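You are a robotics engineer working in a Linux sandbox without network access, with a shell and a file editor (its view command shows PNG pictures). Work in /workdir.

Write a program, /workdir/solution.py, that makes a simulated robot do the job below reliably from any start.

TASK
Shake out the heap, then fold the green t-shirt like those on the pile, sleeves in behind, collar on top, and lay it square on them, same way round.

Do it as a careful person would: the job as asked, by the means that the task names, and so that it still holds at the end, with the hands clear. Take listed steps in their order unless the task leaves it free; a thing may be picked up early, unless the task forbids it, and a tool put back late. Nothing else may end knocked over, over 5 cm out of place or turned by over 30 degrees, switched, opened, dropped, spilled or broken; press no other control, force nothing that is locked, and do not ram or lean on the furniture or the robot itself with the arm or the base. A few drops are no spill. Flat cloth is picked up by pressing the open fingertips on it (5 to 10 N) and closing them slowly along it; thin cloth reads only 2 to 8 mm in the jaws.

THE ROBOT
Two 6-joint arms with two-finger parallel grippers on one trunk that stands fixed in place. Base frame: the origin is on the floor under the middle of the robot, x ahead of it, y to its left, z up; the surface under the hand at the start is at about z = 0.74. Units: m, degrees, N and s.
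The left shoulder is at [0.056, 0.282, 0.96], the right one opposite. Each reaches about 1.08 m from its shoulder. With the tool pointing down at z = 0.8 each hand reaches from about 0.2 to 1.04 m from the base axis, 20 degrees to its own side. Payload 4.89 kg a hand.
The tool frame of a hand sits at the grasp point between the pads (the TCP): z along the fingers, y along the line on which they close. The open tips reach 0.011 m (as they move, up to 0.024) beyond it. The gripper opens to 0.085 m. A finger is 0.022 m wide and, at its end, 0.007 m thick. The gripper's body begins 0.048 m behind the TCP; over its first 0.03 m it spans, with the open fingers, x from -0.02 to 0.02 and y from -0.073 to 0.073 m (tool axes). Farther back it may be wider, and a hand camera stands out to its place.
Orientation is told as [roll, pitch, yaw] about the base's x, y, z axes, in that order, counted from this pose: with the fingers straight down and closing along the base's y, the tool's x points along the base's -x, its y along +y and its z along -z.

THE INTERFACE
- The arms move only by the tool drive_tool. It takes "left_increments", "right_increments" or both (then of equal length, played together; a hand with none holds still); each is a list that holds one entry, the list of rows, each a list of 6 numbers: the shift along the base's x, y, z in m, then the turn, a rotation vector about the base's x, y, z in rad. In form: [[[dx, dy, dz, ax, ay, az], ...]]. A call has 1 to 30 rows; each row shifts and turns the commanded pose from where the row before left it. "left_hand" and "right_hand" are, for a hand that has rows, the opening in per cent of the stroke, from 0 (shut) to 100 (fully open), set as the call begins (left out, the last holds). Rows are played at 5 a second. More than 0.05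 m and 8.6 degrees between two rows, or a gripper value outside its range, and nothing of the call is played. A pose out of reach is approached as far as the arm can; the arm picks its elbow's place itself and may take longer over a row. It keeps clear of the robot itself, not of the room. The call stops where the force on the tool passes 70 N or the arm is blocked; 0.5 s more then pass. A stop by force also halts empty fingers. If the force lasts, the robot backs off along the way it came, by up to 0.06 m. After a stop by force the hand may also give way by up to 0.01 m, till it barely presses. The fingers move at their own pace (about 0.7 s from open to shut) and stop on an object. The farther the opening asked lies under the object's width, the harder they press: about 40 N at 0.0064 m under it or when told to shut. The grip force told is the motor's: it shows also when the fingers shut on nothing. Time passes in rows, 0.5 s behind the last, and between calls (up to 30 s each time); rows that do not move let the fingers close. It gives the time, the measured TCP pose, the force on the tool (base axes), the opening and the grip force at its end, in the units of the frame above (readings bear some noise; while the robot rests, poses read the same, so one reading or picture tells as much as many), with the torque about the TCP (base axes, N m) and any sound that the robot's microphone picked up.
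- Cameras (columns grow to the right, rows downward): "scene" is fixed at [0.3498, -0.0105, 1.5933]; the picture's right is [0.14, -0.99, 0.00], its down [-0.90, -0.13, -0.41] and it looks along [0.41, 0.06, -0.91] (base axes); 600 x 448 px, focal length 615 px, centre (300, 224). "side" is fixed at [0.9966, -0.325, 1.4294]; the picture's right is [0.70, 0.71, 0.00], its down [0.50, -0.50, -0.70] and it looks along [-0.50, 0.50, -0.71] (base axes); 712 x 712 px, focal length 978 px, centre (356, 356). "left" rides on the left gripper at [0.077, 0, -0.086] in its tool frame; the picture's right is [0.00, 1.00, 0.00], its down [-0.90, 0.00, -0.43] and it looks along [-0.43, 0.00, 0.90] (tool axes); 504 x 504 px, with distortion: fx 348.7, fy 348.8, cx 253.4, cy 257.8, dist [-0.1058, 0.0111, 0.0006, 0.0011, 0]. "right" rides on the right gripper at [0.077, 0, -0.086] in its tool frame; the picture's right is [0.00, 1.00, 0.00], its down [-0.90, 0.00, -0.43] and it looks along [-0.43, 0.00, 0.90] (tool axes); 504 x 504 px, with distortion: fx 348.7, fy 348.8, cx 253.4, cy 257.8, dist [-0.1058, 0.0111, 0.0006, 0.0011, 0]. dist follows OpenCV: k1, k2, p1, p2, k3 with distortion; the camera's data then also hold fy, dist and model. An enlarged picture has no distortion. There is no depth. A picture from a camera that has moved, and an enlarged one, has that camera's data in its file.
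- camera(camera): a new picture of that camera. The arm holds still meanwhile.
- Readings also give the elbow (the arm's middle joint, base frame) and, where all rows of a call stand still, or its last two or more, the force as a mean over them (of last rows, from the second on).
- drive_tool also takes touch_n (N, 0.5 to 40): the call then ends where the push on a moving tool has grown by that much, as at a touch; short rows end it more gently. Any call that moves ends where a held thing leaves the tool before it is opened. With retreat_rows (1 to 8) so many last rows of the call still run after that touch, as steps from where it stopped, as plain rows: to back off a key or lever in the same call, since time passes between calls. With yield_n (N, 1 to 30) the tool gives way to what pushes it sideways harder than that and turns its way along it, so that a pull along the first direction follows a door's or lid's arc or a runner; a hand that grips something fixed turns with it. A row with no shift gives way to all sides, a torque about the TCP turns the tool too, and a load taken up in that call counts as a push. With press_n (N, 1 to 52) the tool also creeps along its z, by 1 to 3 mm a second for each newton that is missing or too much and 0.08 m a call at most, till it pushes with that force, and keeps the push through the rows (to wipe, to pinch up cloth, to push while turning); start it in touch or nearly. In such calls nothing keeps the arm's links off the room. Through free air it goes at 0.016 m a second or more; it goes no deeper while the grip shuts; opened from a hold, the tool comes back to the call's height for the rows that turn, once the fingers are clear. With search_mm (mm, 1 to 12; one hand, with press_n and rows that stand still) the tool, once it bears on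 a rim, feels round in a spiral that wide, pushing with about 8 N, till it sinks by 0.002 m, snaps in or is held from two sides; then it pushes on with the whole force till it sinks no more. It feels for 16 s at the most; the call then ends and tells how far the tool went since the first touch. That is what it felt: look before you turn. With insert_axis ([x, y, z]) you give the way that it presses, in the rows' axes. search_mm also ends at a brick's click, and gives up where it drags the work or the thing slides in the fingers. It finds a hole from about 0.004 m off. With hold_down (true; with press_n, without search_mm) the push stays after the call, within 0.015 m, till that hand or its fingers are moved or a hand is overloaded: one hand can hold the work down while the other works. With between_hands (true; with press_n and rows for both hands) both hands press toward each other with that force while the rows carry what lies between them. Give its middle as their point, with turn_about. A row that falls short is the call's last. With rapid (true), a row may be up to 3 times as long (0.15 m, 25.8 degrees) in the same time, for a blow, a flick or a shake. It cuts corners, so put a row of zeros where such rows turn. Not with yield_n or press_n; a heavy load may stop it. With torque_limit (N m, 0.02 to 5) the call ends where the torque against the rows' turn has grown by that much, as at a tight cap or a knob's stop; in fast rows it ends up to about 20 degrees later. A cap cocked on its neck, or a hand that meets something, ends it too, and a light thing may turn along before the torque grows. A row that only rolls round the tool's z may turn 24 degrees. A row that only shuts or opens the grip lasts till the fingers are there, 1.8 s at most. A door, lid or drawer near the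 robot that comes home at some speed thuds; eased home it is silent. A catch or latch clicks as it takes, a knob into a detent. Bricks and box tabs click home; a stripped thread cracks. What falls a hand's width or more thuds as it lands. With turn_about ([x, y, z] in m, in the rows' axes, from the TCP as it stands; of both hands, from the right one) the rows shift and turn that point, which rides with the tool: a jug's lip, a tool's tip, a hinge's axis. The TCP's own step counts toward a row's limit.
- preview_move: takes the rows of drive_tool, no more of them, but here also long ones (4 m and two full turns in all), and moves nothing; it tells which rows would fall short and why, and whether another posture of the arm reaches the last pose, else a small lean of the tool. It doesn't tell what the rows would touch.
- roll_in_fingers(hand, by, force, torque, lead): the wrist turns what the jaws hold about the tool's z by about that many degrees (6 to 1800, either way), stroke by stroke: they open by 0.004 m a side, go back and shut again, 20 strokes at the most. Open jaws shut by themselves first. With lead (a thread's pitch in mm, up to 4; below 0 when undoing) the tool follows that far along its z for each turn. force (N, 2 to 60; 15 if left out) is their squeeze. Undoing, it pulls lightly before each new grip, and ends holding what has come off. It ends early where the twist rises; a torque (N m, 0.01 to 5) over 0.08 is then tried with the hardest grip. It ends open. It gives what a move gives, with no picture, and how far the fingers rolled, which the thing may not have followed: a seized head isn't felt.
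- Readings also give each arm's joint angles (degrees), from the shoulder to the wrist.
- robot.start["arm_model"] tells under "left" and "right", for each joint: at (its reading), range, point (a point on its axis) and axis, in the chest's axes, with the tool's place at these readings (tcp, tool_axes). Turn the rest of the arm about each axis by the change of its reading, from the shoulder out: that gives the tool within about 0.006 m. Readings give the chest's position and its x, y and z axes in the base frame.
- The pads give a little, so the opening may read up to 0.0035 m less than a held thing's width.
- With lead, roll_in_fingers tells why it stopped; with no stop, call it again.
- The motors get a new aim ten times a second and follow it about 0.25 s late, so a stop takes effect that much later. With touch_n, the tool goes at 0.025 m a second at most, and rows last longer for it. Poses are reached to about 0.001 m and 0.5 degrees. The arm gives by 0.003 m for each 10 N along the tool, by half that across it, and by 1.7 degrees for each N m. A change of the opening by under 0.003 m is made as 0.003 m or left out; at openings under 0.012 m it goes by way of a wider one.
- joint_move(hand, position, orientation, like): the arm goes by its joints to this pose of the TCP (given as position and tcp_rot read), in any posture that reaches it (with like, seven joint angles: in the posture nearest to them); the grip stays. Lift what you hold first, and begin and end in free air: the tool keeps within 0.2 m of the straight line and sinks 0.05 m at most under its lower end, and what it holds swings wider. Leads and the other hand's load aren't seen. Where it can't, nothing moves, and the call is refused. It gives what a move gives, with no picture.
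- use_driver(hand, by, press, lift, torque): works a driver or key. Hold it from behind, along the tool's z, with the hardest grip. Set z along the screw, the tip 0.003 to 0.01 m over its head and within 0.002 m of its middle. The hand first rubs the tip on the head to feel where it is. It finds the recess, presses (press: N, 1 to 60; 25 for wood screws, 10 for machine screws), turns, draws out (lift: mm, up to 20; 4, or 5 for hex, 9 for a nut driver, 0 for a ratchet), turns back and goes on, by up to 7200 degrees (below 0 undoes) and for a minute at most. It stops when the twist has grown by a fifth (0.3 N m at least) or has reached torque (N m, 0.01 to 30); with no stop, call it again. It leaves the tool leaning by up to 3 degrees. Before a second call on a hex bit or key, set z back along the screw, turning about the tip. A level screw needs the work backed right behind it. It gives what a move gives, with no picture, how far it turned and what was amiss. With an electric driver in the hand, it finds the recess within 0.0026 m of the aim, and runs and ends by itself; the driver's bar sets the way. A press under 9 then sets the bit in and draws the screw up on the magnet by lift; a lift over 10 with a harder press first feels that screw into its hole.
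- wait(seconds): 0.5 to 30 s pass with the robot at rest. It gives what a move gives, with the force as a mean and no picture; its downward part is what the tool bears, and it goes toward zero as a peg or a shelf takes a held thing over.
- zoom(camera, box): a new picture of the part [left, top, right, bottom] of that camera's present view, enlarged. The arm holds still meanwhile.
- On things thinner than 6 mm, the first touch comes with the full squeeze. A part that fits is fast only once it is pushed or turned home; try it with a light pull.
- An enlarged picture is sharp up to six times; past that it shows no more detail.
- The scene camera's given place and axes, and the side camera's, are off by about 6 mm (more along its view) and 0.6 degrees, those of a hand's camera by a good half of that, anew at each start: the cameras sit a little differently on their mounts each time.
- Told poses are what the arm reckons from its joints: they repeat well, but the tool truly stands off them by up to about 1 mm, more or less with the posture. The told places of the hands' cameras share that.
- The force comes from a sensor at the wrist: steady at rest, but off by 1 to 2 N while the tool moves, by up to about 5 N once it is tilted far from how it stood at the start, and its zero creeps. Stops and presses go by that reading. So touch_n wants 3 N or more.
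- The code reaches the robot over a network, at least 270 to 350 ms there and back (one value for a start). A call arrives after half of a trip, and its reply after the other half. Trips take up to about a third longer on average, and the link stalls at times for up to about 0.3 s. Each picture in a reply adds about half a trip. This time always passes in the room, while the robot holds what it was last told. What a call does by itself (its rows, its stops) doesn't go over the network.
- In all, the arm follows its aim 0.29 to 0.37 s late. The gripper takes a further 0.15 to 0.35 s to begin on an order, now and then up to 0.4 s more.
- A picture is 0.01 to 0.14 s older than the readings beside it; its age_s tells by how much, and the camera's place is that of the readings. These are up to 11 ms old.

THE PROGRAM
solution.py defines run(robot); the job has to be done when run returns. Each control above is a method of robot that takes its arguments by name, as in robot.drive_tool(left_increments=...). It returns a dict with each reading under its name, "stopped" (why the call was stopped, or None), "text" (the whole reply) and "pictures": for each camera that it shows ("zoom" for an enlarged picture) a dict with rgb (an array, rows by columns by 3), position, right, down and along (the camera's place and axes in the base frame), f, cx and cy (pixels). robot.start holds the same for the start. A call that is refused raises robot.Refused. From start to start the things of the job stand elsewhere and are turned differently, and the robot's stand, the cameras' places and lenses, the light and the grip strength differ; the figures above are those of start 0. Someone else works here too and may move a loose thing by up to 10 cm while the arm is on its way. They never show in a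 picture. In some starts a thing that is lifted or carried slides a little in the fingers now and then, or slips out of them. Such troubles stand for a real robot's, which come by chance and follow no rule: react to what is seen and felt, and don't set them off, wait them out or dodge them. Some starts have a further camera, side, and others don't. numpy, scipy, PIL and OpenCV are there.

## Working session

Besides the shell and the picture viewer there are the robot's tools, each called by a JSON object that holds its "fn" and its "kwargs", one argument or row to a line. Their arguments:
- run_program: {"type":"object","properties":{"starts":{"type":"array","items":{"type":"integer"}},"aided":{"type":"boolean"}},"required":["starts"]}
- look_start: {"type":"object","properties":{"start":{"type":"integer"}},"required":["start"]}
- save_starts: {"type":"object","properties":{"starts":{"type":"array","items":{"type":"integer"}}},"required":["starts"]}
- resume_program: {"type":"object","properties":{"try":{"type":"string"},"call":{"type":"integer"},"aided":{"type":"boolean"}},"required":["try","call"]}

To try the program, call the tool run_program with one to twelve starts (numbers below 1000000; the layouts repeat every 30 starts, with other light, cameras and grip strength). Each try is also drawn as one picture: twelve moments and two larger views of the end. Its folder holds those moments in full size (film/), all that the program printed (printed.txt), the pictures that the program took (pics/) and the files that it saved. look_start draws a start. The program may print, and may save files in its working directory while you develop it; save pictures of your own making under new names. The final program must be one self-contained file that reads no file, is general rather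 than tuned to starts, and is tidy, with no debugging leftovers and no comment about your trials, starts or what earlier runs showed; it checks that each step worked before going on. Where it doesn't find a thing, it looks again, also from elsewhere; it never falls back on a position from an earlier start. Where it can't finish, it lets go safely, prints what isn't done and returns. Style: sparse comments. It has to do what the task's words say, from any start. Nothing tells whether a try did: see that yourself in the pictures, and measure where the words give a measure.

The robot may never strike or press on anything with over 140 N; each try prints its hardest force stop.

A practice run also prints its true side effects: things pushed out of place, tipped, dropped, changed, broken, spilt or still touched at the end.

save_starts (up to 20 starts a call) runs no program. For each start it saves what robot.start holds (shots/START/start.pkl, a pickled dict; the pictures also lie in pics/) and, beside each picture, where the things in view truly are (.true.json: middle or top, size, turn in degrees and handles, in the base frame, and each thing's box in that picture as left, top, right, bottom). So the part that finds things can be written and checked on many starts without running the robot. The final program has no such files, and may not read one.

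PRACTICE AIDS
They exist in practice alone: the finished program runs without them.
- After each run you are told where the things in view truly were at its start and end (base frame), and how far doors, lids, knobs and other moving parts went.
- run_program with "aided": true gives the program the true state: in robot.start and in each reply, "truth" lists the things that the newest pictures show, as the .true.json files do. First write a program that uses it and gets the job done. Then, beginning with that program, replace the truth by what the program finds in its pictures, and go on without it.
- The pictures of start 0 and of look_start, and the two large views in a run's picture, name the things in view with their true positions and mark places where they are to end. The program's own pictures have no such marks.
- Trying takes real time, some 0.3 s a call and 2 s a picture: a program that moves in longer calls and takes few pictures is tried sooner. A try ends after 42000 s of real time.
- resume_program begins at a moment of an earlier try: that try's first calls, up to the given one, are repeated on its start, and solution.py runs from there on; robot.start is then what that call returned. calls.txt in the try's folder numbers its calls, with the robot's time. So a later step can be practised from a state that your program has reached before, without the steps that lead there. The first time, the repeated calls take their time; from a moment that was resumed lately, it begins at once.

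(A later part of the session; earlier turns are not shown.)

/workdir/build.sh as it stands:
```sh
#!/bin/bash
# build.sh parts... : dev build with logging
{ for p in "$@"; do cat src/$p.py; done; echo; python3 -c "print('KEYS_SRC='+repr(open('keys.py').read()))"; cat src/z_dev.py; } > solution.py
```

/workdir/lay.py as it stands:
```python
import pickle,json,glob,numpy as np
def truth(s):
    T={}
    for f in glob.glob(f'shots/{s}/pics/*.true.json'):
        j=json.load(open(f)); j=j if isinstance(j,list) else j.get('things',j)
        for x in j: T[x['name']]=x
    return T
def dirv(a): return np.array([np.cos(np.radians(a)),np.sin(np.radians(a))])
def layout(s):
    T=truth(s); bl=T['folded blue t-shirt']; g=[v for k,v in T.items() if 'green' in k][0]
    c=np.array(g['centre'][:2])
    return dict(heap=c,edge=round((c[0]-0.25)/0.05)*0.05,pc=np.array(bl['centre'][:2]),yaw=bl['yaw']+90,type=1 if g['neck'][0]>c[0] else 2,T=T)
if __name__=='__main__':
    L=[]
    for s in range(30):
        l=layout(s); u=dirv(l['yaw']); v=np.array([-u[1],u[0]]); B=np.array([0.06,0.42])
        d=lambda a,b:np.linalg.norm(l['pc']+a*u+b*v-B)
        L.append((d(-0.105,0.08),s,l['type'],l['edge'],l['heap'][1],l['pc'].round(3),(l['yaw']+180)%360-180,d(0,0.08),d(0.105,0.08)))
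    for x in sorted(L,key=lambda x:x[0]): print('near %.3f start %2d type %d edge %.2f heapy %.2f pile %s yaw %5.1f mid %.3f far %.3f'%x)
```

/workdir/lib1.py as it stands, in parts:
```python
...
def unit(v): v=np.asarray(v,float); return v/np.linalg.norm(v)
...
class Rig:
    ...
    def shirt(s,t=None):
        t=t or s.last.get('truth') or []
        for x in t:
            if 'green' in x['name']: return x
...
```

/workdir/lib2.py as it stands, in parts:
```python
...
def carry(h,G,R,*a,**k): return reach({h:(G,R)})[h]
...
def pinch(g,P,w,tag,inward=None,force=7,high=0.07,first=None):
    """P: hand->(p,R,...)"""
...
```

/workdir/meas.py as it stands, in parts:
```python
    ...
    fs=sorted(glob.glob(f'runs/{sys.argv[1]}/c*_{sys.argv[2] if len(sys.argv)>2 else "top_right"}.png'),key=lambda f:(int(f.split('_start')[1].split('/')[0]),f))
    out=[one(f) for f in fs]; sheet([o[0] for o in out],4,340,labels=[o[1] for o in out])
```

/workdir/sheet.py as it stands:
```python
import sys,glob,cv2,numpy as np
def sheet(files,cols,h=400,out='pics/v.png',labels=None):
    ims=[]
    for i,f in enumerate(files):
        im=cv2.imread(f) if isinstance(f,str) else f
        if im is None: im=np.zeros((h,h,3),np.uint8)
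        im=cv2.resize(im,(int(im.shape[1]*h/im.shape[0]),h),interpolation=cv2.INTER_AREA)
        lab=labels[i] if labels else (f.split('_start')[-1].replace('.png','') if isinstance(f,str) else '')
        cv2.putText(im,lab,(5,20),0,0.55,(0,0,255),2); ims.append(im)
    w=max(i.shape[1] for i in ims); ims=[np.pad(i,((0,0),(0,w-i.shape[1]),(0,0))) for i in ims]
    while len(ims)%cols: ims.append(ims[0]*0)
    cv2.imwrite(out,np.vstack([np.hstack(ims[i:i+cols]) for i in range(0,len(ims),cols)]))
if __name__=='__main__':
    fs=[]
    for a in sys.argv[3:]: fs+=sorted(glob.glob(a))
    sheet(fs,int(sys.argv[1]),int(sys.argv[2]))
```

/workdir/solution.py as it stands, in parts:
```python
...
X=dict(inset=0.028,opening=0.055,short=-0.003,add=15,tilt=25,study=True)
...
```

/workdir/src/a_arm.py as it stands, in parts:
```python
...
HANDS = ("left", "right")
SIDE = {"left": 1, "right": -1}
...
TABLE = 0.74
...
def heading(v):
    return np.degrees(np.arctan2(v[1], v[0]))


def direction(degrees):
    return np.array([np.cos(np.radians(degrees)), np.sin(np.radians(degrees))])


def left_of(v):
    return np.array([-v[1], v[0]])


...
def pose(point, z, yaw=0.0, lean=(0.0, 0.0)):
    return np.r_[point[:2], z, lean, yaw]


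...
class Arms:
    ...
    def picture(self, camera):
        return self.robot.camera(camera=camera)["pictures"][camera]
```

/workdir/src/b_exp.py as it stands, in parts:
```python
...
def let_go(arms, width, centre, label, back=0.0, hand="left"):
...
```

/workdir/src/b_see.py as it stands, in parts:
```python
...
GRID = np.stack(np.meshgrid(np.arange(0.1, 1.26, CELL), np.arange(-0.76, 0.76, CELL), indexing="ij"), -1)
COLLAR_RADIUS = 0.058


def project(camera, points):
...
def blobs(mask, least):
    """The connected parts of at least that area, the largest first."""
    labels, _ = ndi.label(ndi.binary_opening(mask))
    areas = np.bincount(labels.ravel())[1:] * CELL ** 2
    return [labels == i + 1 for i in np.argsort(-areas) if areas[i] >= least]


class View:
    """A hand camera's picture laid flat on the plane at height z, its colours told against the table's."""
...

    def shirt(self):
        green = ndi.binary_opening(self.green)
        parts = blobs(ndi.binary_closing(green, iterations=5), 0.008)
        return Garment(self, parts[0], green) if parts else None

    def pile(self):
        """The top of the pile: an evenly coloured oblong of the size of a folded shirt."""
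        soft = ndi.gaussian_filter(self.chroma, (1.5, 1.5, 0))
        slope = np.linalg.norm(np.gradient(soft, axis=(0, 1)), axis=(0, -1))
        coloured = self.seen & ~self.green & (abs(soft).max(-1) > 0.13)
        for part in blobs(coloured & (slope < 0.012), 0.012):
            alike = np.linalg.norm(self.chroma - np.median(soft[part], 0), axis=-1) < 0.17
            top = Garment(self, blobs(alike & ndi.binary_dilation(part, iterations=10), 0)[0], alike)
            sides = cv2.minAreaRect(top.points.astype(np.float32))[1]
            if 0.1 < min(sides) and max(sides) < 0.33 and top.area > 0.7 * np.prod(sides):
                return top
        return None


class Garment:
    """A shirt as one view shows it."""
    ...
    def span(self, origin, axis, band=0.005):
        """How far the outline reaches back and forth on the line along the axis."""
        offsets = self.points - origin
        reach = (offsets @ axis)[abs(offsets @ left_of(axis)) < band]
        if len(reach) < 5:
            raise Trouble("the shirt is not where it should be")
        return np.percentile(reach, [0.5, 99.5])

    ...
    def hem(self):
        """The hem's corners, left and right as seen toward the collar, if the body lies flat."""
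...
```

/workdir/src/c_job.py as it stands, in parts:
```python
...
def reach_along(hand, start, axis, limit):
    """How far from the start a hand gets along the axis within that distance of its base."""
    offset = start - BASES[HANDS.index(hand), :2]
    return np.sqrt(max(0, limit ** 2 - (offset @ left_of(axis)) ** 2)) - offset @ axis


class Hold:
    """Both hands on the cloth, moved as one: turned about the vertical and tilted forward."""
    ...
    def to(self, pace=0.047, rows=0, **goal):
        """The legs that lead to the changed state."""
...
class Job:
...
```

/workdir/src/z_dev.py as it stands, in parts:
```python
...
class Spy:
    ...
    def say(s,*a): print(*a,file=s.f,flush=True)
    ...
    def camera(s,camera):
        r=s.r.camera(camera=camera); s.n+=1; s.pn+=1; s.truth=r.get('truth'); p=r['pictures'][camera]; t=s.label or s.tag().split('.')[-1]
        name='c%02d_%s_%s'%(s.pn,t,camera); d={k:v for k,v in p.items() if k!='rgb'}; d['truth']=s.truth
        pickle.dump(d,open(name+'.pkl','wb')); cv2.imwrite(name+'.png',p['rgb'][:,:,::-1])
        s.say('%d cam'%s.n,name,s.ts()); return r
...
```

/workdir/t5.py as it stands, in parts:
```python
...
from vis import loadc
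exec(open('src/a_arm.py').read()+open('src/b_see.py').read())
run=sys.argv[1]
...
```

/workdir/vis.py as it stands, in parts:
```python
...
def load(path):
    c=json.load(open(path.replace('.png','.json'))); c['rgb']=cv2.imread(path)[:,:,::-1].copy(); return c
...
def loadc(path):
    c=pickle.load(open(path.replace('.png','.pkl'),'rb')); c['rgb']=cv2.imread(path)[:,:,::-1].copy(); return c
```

View /workdir/pics/v.png

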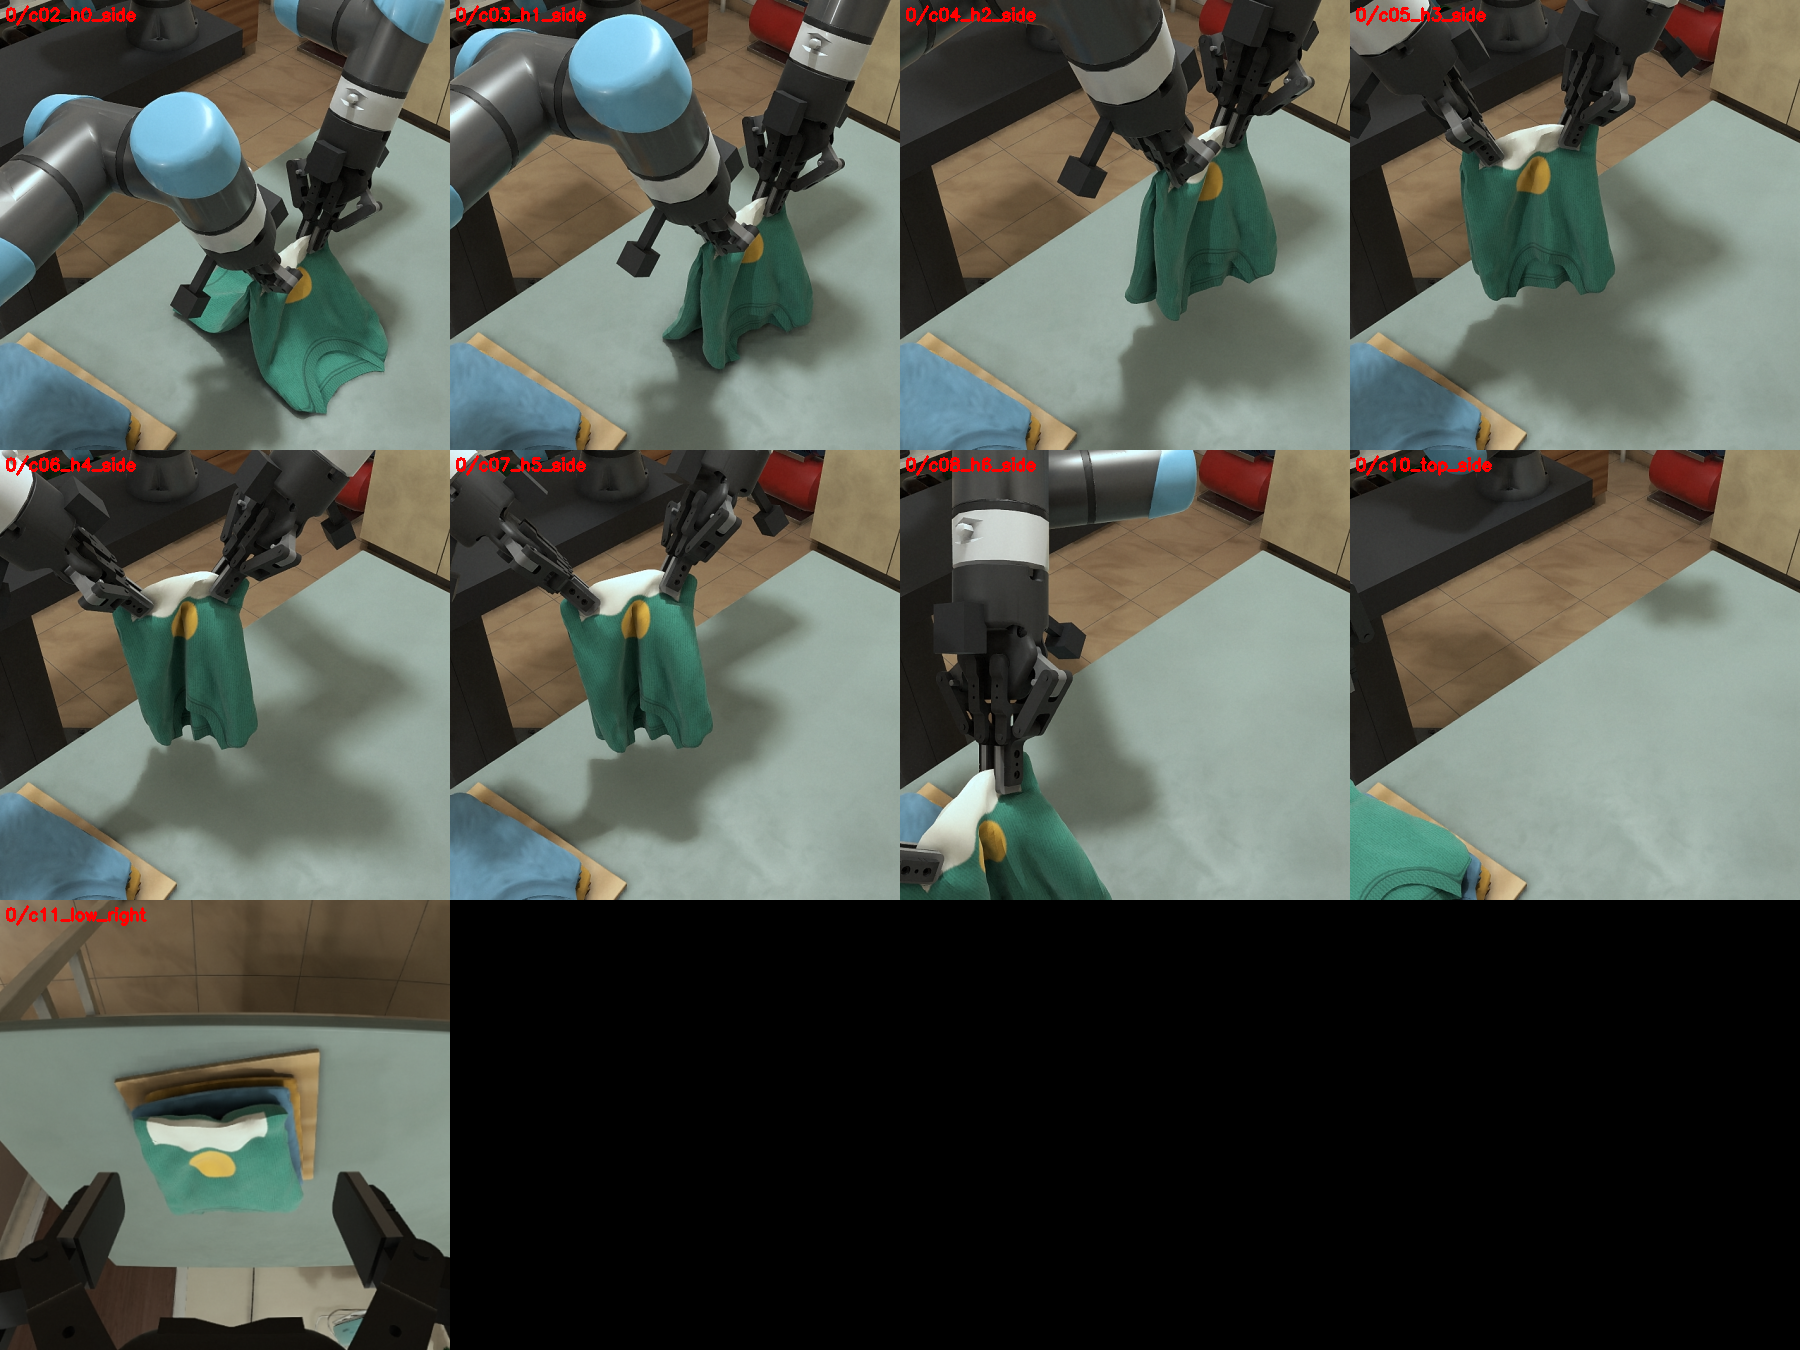

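```bash
cd /workdir && cat > src/x_exp.py <<'E'

import types
X0=dict(inset=0.02,opening=0.06,short=-0.002,add=0,arch=0,hang=25,end=30,shift=0.019,over=0.0,apart=0.0,study=False,fwd=0.01,drop=0.0)
def stack(self, strip, axis):
    arms = self.arms; SPY.say(X)
    pile=self.pile
    collar = strip.collar(axis)[0]
    fold = collar - (pile.length - X['short']) * axis
    edges = strip.span(fold, left_of(axis))
    fold = fold + edges.mean() * left_of(axis)
    axis = unit(collar - fold)
    across = {h: SIDE[h] * left_of(axis) for h in HANDS}
    self.pinch({h: pose(fold + (np.ptp(edges) / 2 - X['inset']) * across[h], TABLE + 0.007,
                        heading(axis) - 90 * SIDE[h], -8 * across[h]) for h in HANDS},
               X['opening'], None, least=0.005, force=8)
    splay=np.mean([-arms.at[h][3:5]@across[h] for h in HANDS])
    hold = Hold(arms, splay=splay); yaws=hold.yaws.copy(); w=hold.width
    def shot(label):
        if X['study']: SPY.label=label; arms.picture('side'); SPY.label=None
    near = pile.centre - (pile.length / 2 - X['shift']) * pile.axis
    far = min(pile.length + 0.015+X['over'], reach_along("left", near + hold.width / 2 * left_of(pile.axis), pile.axis, 1.04))
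    tilt = X['end']
    legs=hold.to(at=hold.at + X['fwd']/2 * axis, z=0.8,width=w+X['apart'])+hold.to(at=hold.at + X['fwd'] * axis, z=0.95,yaws=yaws+[X['arch'],-X['arch']],splay=splay+X['add'])+hold.to(z=pile.z + 0.25, tilt=min(10,X['hang']))
    if X['study']: self.carry(*legs,*hold.to(at=np.array([0.6,0.0]),turn=-25),{'rows':2}); shot('h3'); legs=[]
    self.carry(*legs,*hold.to(at=near + far * pile.axis, z=pile.z + 0.24, turn=heading(pile.axis), tilt=X['hang']),{"rows": 2})
    self.carry(*hold.to(0.03, at=near + (far - 0.005) * pile.axis, z=pile.z + 0.2-X['drop']),
               *hold.to(0.03, at=near + (far - 0.04) * pile.axis, z=pile.z + 0.172-1.5*X['drop']),
               *hold.to(0.035, at=near + 0.045 * pile.axis, z=pile.z + 0.058, tilt=0.9 * tilt,yaws=yaws,splay=splay),
               *hold.to(0.02, at=near + 0.008 * pile.axis, z=pile.z + 0.034, tilt=tilt))
    self.let_go(0.03 if tilt > 20 else 0.055, back=0.04)
def run(robot):
    job=Job(robot); job.edge=PILE['edge']
    job.pile=types.SimpleNamespace(**PILE)
    strip=View(robot.start['pictures']['left'],TABLE+0.009).shirt()
    stack(job,strip,direction(0.8))
    return job
E
cat > xb.sh <<'E'
#!/bin/bash
# xb.sh START "k=v,..." : experiment build for the last stage
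python3 - "$1" "$2" <<'P'
import sys,pickle,glob
p=pickle.load(open(sorted(glob.glob(f'runs/008_start{sys.argv[1]}/pile.pkl'))[0],'rb'))
open('src/x_par.py','w').write("PILE=dict(centre=np.array(%r),axis=np.array(%r),z=%r,length=%r,width=%r,edge=0.456)\nX=X0|dict(%s)\n"%(p['centre'].tolist(),p['axis'].tolist(),float(p['z']),float(p['length']),float(p['width']),sys.argv[2]))
P
./build.sh a_arm b_see c_job v_var x_exp x_par
E
chmod +x xb.sh; ./xb.sh 0 ""
```

```text
(no output)
```

{"fn": "resume_program", "kwargs": {
  "try": "008_start0",
  "call": 61,
  "aided": true
}}

```text
start 0: the program ran to its end; ended at 169 s after 11 calls; force stops 0; side effects: none; picture: runs/010_start0/film.png
truly, at the start (base frame, m): green t-shirt middle [0.703, 0.079, 0.772], its own corners (two of the hem, then the upper outer ends) [[0.624, 0.075, 0.741], [0.696, 0.084, 0.741], [0.752, -0.019, 0.741], [0.648, 0.156, 0.741]], the middle of its top edge [0.787, 0.057, 0.745], 21% lying open; folded blue t-shirt middle [0.612, -0.264, 0.779], turned -78.0 degrees; folded yellow t-shirt middle [0.622, -0.252, 0.758], turned -81.0 degrees; linen board middle [0.616, -0.259, 0.744], turned -79.0 degrees
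truly, at the end (base frame, m): green t-shirt middle [0.602, -0.26, 0.807], its own corners (two of the hem, then the upper outer ends) [[0.682, -0.219, 0.805], [0.716, -0.274, 0.8], [0.623, -0.24, 0.806], [0.654, -0.233, 0.808]], the middle of its top edge [0.701, -0.244, 0.8], 24% lying open; folded blue t-shirt middle [0.612, -0.264, 0.779], turned -78.0 degrees; folded yellow t-shirt middle [0.622, -0.252, 0.758], turned -81.0 degrees; linen board middle [0.616, -0.259, 0.744], turned -79.0 degrees
```

```bash
cd /workdir; ./xb.sh 0 "arch=18,add=5,study=True"
```

```text
(no output)
```

{"fn": "resume_program", "kwargs": {
  "try": "008_start0",
  "call": 61,
  "aided": true
}}

```text
start 0: the program ran to its end; ended at 172 s after 13 calls; force stops 0; side effects: none; picture: runs/011_start0/film.png
truly, at the start (base frame, m): green t-shirt middle [0.703, 0.079, 0.772], its own corners (two of the hem, then the upper outer ends) [[0.624, 0.075, 0.741], [0.696, 0.084, 0.741], [0.752, -0.019, 0.741], [0.648, 0.156, 0.741]], the middle of its top edge [0.787, 0.057, 0.745], 21% lying open; folded blue t-shirt middle [0.612, -0.264, 0.779], turned -78.0 degrees; folded yellow t-shirt middle [0.622, -0.252, 0.758], turned -81.0 degrees; linen board middle [0.616, -0.259, 0.744], turned -79.0 degrees
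truly, at the end (base frame, m): green t-shirt middle [0.603, -0.264, 0.808], its own corners (two of the hem, then the upper outer ends) [[0.691, -0.235, 0.8], [0.714, -0.27, 0.799], [0.632, -0.266, 0.808], [0.664, -0.24, 0.813]], the middle of its top edge [0.703, -0.253, 0.801], 25% lying open; folded blue t-shirt middle [0.612, -0.264, 0.779], turned -78.0 degrees; folded yellow t-shirt middle [0.622, -0.252, 0.758], turned -81.0 degrees; linen board middle [0.616, -0.259, 0.744], turned -79.0 degrees
```

```bash
cd /workdir; ./xb.sh 0 "hang=0,end=5"
```

```text
(no output)
```

{"fn": "resume_program", "kwargs": {
  "try": "008_start0",
  "call": 61,
  "aided": true
}}

```text
start 0: the program ran to its end; ended at 169 s after 11 calls; force stops 0; side effects: none; picture: runs/012_start0/film.png
truly, at the start (base frame, m): green t-shirt middle [0.703, 0.079, 0.772], its own corners (two of the hem, then the upper outer ends) [[0.624, 0.075, 0.741], [0.696, 0.084, 0.741], [0.752, -0.019, 0.741], [0.648, 0.156, 0.741]], the middle of its top edge [0.787, 0.057, 0.745], 21% lying open; folded blue t-shirt middle [0.612, -0.264, 0.779], turned -78.0 degrees; folded yellow t-shirt middle [0.622, -0.252, 0.758], turned -81.0 degrees; linen board middle [0.616, -0.259, 0.744], turned -79.0 degrees
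truly, at the end (base frame, m): green t-shirt middle [0.599, -0.262, 0.808], its own corners (two of the hem, then the upper outer ends) [[0.673, -0.226, 0.816], [0.688, -0.283, 0.807], [0.63, -0.242, 0.804], [0.655, -0.235, 0.811]], the middle of its top edge [0.696, -0.253, 0.793], 23% lying open; folded blue t-shirt middle [0.612, -0.264, 0.779], turned -78.0 degrees; folded yellow t-shirt middle [0.622, -0.252, 0.758], turned -81.0 degrees; linen board middle [0.616, -0.259, 0.744], turned -79.0 degrees
```

```bash
cd /workdir; ls runs | tail -4; sed -i 's/out=\[one(f) for f in fs\]; sheet(\[o\[0\] for o in out\],4,340,labels=\[o\[1\] for o in out\])/out=[one(f) for f in fs]; sheet([o[0] for o in out],4,340,labels=[f.split("\/")[1] for f in fs])/' meas.py; python3 meas.py '0[01][0129]_start0'; grep -h -E "inset|pinch n=1|carry" runs/01[012]_start0/log.txt | cut -c1-200
```

```text
009_start0
010_start0
011_start0
012_start0
  0 far -21 near +4 left -8 right +3 | L 212 W 184 | widths 183 176 161 150 | top 0.834 open 0.24 neck [ 87 -11] corners [(-107, 72), (-114, -71), (81, -99), (90, 75)]
  0 far -12 near -1 left -1 right -8 | L 216 W 180 | widths 180 175 160 153 | top 0.837 open 0.24 neck [91  1] corners [(-106, 75), (-110, -74), (90, -85), (94, 83)]
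  0 far -16 near -1 left -3 right -1 | L 212 W 185 | widths 182 175 163 153 | top 0.832 open 0.25 neck [91 -8] corners [(-106, 75), (-110, -74), (85, -96), (91, 79)]
  0 far -20 near +2 left -8 right -2 | L 211 W 179 | widths 179 173 160 153 | top 0.834 open 0.23 neck [84 -7] corners [(-111, 75), (-109, -72), (84, -95), (99, 75)]
{'inset': 0.02, 'opening': 0.06, 'short': -0.002, 'add': 0, 'arch': 0, 'hang': 25, 'end': 30, 'shift': 0.019, 'over': 0.0, 'apart': 0.0, 'study': False, 'fwd': 0.01, 'drop': 0.0}
1 stack.pinch n=10 t=147.7 r=15 | [0.682, 0.127, 0.759, 1, -20, -88] F[1.2, -0.5, -0.1] op59.9 | [0.685, 0.026, 0.759, -1, 20, 91] F[0.0, -1.2, 0.8] op59.9 
3 stack.pinch n=1 t=151.8 r=118 | [0.684, 0.125, 0.749, 1, -20, -88] F[1.9, -0.2, 10.0] op7.2 | [0.686, 0.03, 0.749, -1, 20, 91] F[-0.4, -1.0, 8.3] op7.2 
4 stack.carry n=15 t=155.7 r=231 | [0.725, -0.189, 1.017, 29, -16, -76] F[1.3, -1.5, -2.0] op6.8 | [0.747, -0.281, 1.017, 19, 27, 103] F[-0.9, -0.9, 1.4] op6.8 
5 stack.carry n=11 t=158.9 r=347 | [0.517, -0.236, 0.816, 34, -16, -76] F[2.1, -1.5, -1.3] op6.8 | [0.539, -0.328, 0.816, 25, 28, 103] F[-1.2, -2.1, 1.7] op6.8 
{'inset': 0.02, 'opening': 0.06, 'short': -0.002, 'add': 5, 'arch': 18, 'hang': 25, 'end': 30, 'shift': 0.019, 'over': 0.0, 'apart': 0.0, 'study': True, 'fwd': 0.01, 'drop': 0.0}
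1 stack.pinch n=10 t=147.7 r=17 | [0.682, 0.127, 0.758, 1, -20, -88] F[1.2, -0.4, 0.2] op59.9 | [0.685, 0.026, 0.759, -1, 20, 92] F[0.2, -1.0, 0.6] op59.9 
3 stack.pinch n=1 t=151.8 r=89 | [0.684, 0.124, 0.75, 1, -20, -88] F[1.8, -0.6, 10.4] op7.2 | [0.686, 0.03, 0.749, 0, 20, 92] F[-0.1, -0.6, 8.3] op6.8 
4 stack.carry n=12 t=155.2 r=167 | [0.618, 0.043, 1.027, -2, -27, -96] F[1.7, -0.6, -0.6] op6.8 | [0.58, -0.043, 1.027, 19, 19, 47] F[-1.5, -0.9, 1.0] op6.5 
6 stack.carry n=9 t=158.5 r=239 | [0.726, -0.189, 1.021, 30, -19, -58] F[1.3, -1.7, -1.7] op6.8 | [0.748, -0.281, 1.022, 19, 30, 85] F[-1.1, -1.1, 1.3] op6.5 
7 stack.carry n=11 t=161.6 r=338 | [0.518, -0.238, 0.816, 34, -15, -76] F[1.4, -1.7, -1.8] op6.8 | [0.538, -0.328, 0.815, 24, 29, 104] F[-1.2, -1.9, 1.7] op6.5 
{'inset': 0.02, 'opening': 0.06, 'short': -0.002, 'add': 0, 'arch': 0, 'hang': 0, 'end': 5, 'shift': 0.019, 'over': 0.0, 'apart': 0.0, 'study': False, 'fwd': 0.01, 'drop': 0.0}
1 stack.pinch n=10 t=147.7 r=28 | [0.682, 0.127, 0.758, 1, -20, -88] F[1.2, -0.4, 0.2] op59.9 | [0.685, 0.026, 0.759, -1, 20, 92] F[0.2, -1.0, 0.6] op59.9 
3 stack.pinch n=1 t=151.8 r=282 | [0.684, 0.124, 0.75, 1, -20, -88] F[1.8, -0.6, 10.4] op7.2 | [0.686, 0.03, 0.749, 0, 20, 92] F[-0.1, -0.6, 8.3] op6.8 
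4 stack.carry n=15 t=155.7 r=439 | [0.725, -0.189, 1.017, 5, -21, -77] F[1.3, -0.8, -1.4] op7.2 | [0.747, -0.282, 1.017, -5, 21, 103] F[0.2, -0.6, -0.2] op6.8 
5 stack.carry n=11 t=158.9 r=557 | [0.519, -0.237, 0.815, 9, -20, -76] F[2.0, -0.8, 0.0] op7.2 | [0.539, -0.328, 0.816, 0, 22, 104] F[0.0, -1.4, 0.5] op6.8 
```

View /workdir/pics/v.png

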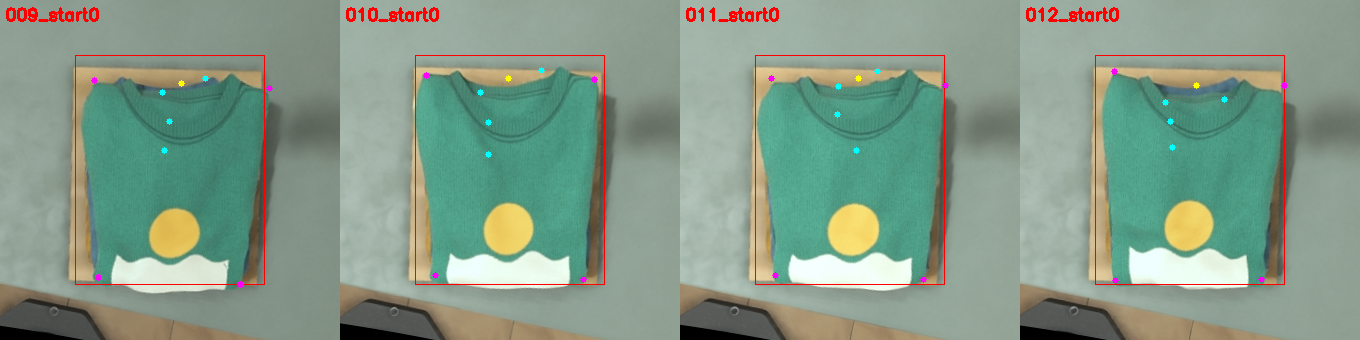

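```bash
cd /workdir && cp -r src src_008 && python3 - <<'E'
s=open('src/b_see.py').read()
old=s[s.index("    def shirt(self):"):s.index("    def pile(self):")]
new='''    def shirt(self):
        """The largest piece of green cloth, with the bright print on it."""
        green = ndi.binary_opening(self.green)
        parts = blobs(ndi.binary_closing(green, iterations=5), 0.008)
        if not parts:
            return None
        hull = cv2.convexHull(np.argwhere(parts[0].T).astype(np.int32))
        inside = cv2.fillConvexPoly(np.zeros(green.shape, np.uint8), hull, 1) > 0
        red = self.light - self.chroma[..., 0]
        around = ndi.gaussian_filter(red * green, 10) / (ndi.gaussian_filter(1.0 * green, 10) + 1e-6)
        printed = ndi.binary_opening(inside & (red > around + PRINT))
        return Garment(self, blobs(ndi.binary_closing(parts[0] | printed, iterations=3), 0)[0], green)

'''
s=s.replace(old,new).replace("COLLAR_RADIUS = 0.058\n","COLLAR_RADIUS = 0.058\nPRINT = 0.95\n")
open('src/b_see.py','w').write(s)
E
cat > t6.py <<'E'
import glob,numpy as np,cv2,sys
from vis import loadc
from sheet import sheet
exec(open('src/a_arm.py').read()+open('src/b_see.py').read())
ims=[];lab=[]
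for f in sorted(glob.glob('runs/008_start*/c*_lay[123]_left.png')+glob.glob('runs/008_start*/c*_top_right.png')+glob.glob('runs/008_start*/c*_heap_left.png')):
    c=loadc(f); v=View(c,0.808 if 'top' in f else 0.746); g=v.shirt()
    green=ndi.binary_opening(v.green); red=v.light-v.chroma[...,0]
    around=ndi.gaussian_filter(red*green,10)/(ndi.gaussian_filter(1.0*green,10)+1e-6); d=red-around
    ring=ndi.binary_dilation(g.mask,iterations=8)&~ndi.binary_dilation(g.mask,iterations=2)&v.table
    pr=ndi.binary_erosion(g.mask&~green,iterations=2)
    print(f[14:],'table',np.percentile(d[ring],[50,99]).round(2) if ring.any() else None,'print',np.percentile(d[pr],[5,50]).round(2) if pr.any() else None,'area %.4f'%((g.mask&~green).sum()*4e-6),g.face_up,g.hem() is not None)
E
python3 t6.py
```

```text
0/c04_heap_left.png table [0.64 0.87] print [0.96 1.17] area 0.0022 False False
0/c07_lay1_left.png table [0.62 0.79] print None area 0.0000 False True
0/c10_lay2_left.png table [0.64 0.85] print [0.98 1.2 ] area 0.0077 True True
0/c11_lay2_left.png table [0.63 0.8 ] print [0.84 1.14] area 0.0079 True True
0/c20_top_right.png table [0.53 0.72] print [0.88 1.1 ] area 0.0048 True False
1/c05_heap_left.png table [0.66 0.87] print [0.91 1.13] area 0.0019 False False
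1/c06_heap_left.png table [0.62 0.88] print [0.74 1.07] area 0.0024 False False
1/c09_lay1_left.png table [0.6  0.91] print None area 0.0001 False True
1/c12_lay2_left.png table [0.63 0.79] print [0.96 1.18] area 0.0052 True True
1/c21_top_right.png table [0.57 1.21] print [1.05 1.18] area 0.0053 True False
10/c04_heap_left.png table [0.67 0.93] print [0.8  1.15] area 0.0026 False False
10/c07_lay1_left.png table [0.62 0.87] print None area 0.0001 False True
10/c10_lay2_left.png table [0.62 0.79] print [0.82 1.12] area 0.0079 True True
10/c11_lay2_left.png table [0.59 0.84] print [0.78 1.1 ] area 0.0080 True True
10/c20_top_right.png table [0.58 0.74] print [0.64 1.19] area 0.0036 True False
11/c05_heap_left.png table [0.63 0.98] print [0.89 1.06] area 0.0012 False False
11/c06_heap_left.png table [0.58 0.92] print [0.8 0.9] area 0.0009 False False
11/c09_lay1_left.png table [0.63 0.94] print [0.9  1.12] area 0.0079 True True
11/c18_top_right.png table [0.53 0.71] print [0.78 1.11] area 0.0040 True False
12/c04_heap_left.png table [0.62 0.89] print [0.91 1.15] area 0.0012 False False
12/c07_lay1_left.png table [0.64 0.87] print [0.92 1.14] area 0.0080 True True
12/c16_top_right.png table [0.56 0.75] print [0.79 1.16] area 0.0034 True False
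13/c05_heap_left.png table [0.66 1.04] print [0.82 0.93] area 0.0005 False False
13/c06_heap_left.png table [0.62 0.85] print [0.77 0.88] area 0.0010 False False
13/c09_lay1_left.png table [0.62 0.89] print [0.87 1.16] area 0.0079 True True
13/c18_top_right.png table [0.48 0.69] print [1.06 1.21] area 0.0051 True False
14/c04_heap_left.png table [0.61 0.87] print [0.99 1.19] area 0.0012 False False
14/c07_lay1_left.png table [0.65 0.94] print [0.92 1.16] area 0.0081 True True
14/c10_lay2_left.png table [0.67 0.9 ] print None area 0.0001 False True
14/c11_lay2_left.png table [0.65 0.83] print None area 0.0001 False True
14/c14_lay3_left.png table [0.66 0.84] print [0.61 1.15] area 0.0064 True True
14/c24_top_right.png table [0.53 1.14] print [0.81 1.18] area 0.0042 True False
17/c04_heap_left.png table [0.63 1.05] print [0.84 1.1 ] area 0.0026 False False
17/c05_heap_left.png table [0.62 0.91] print [0.77 1.06] area 0.0026 False False
17/c08_lay1_left.png table [0.64 0.98] print None area 0.0000 False True
17/c11_lay2_left.png table [0.61 0.81] print [0.79 1.17] area 0.0079 True True
17/c12_lay2_left.png table [0.59 0.74] print [0.78 1.11] area 0.0080 True True
17/c21_top_right.png table [0.59 0.71] print [0.56 1.17] area 0.0044 True False
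18/c04_heap_left.png table [0.58 0.99] print [0.9  1.02] area 0.0013 False False
18/c05_heap_left.png table [0.57 0.85] print [0.78 0.91] area 0.0012 False False
18/c08_lay1_left.png table [0.64 0.84] print [0.88 1.19] area 0.0081 True True
18/c17_top_right.png table [0.57 0.85] print [0.89 1.2 ] area 0.0030 True False
24/c05_heap_left.png table [0.72 0.98] print [1.   1.16] area 0.0010 False False
24/c06_heap_left.png table [0.66 0.87] print [0.81 1.13] area 0.0018 False False
24/c09_lay1_left.png table [0.59 0.91] print [0.93 1.2 ] area 0.0082 True True
24/c18_top_right.png table [0.55 0.71] print [1.11 1.19] area 0.0050 True False
5/c05_heap_left.png table [0.73 1.01] print [1.08 1.2 ] area 0.0010 False False
5/c06_heap_left.png table [0.67 0.87] print [0.88 1.14] area 0.0017 False False
5/c09_lay1_left.png table [0.59 0.9 ] print [0.97 1.21] area 0.0080 True True
5/c19_top_right.png table [0.55 1.  ] print [1.08 1.18] area 0.0052 True False
8/c05_heap_left.png table [0.7  1.02] print [0.63 1.23] area 0.0034 True False
8/c06_heap_left.png table [0.62 0.89] print [0.74 1.05] area 0.0030 False False
8/c09_lay1_left.png table [0.63 0.87] print None area 0.0001 False True
8/c12_lay2_left.png table [0.59 0.76] print [0.84 1.18] area 0.0083 True True
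8/c13_lay2_left.png table [0.6  0.77] print [0.86 1.17] area 0.0084 True True
8/c22_top_right.png table [0.53 0.68] print [1.06 1.18] area 0.0050 True False
```

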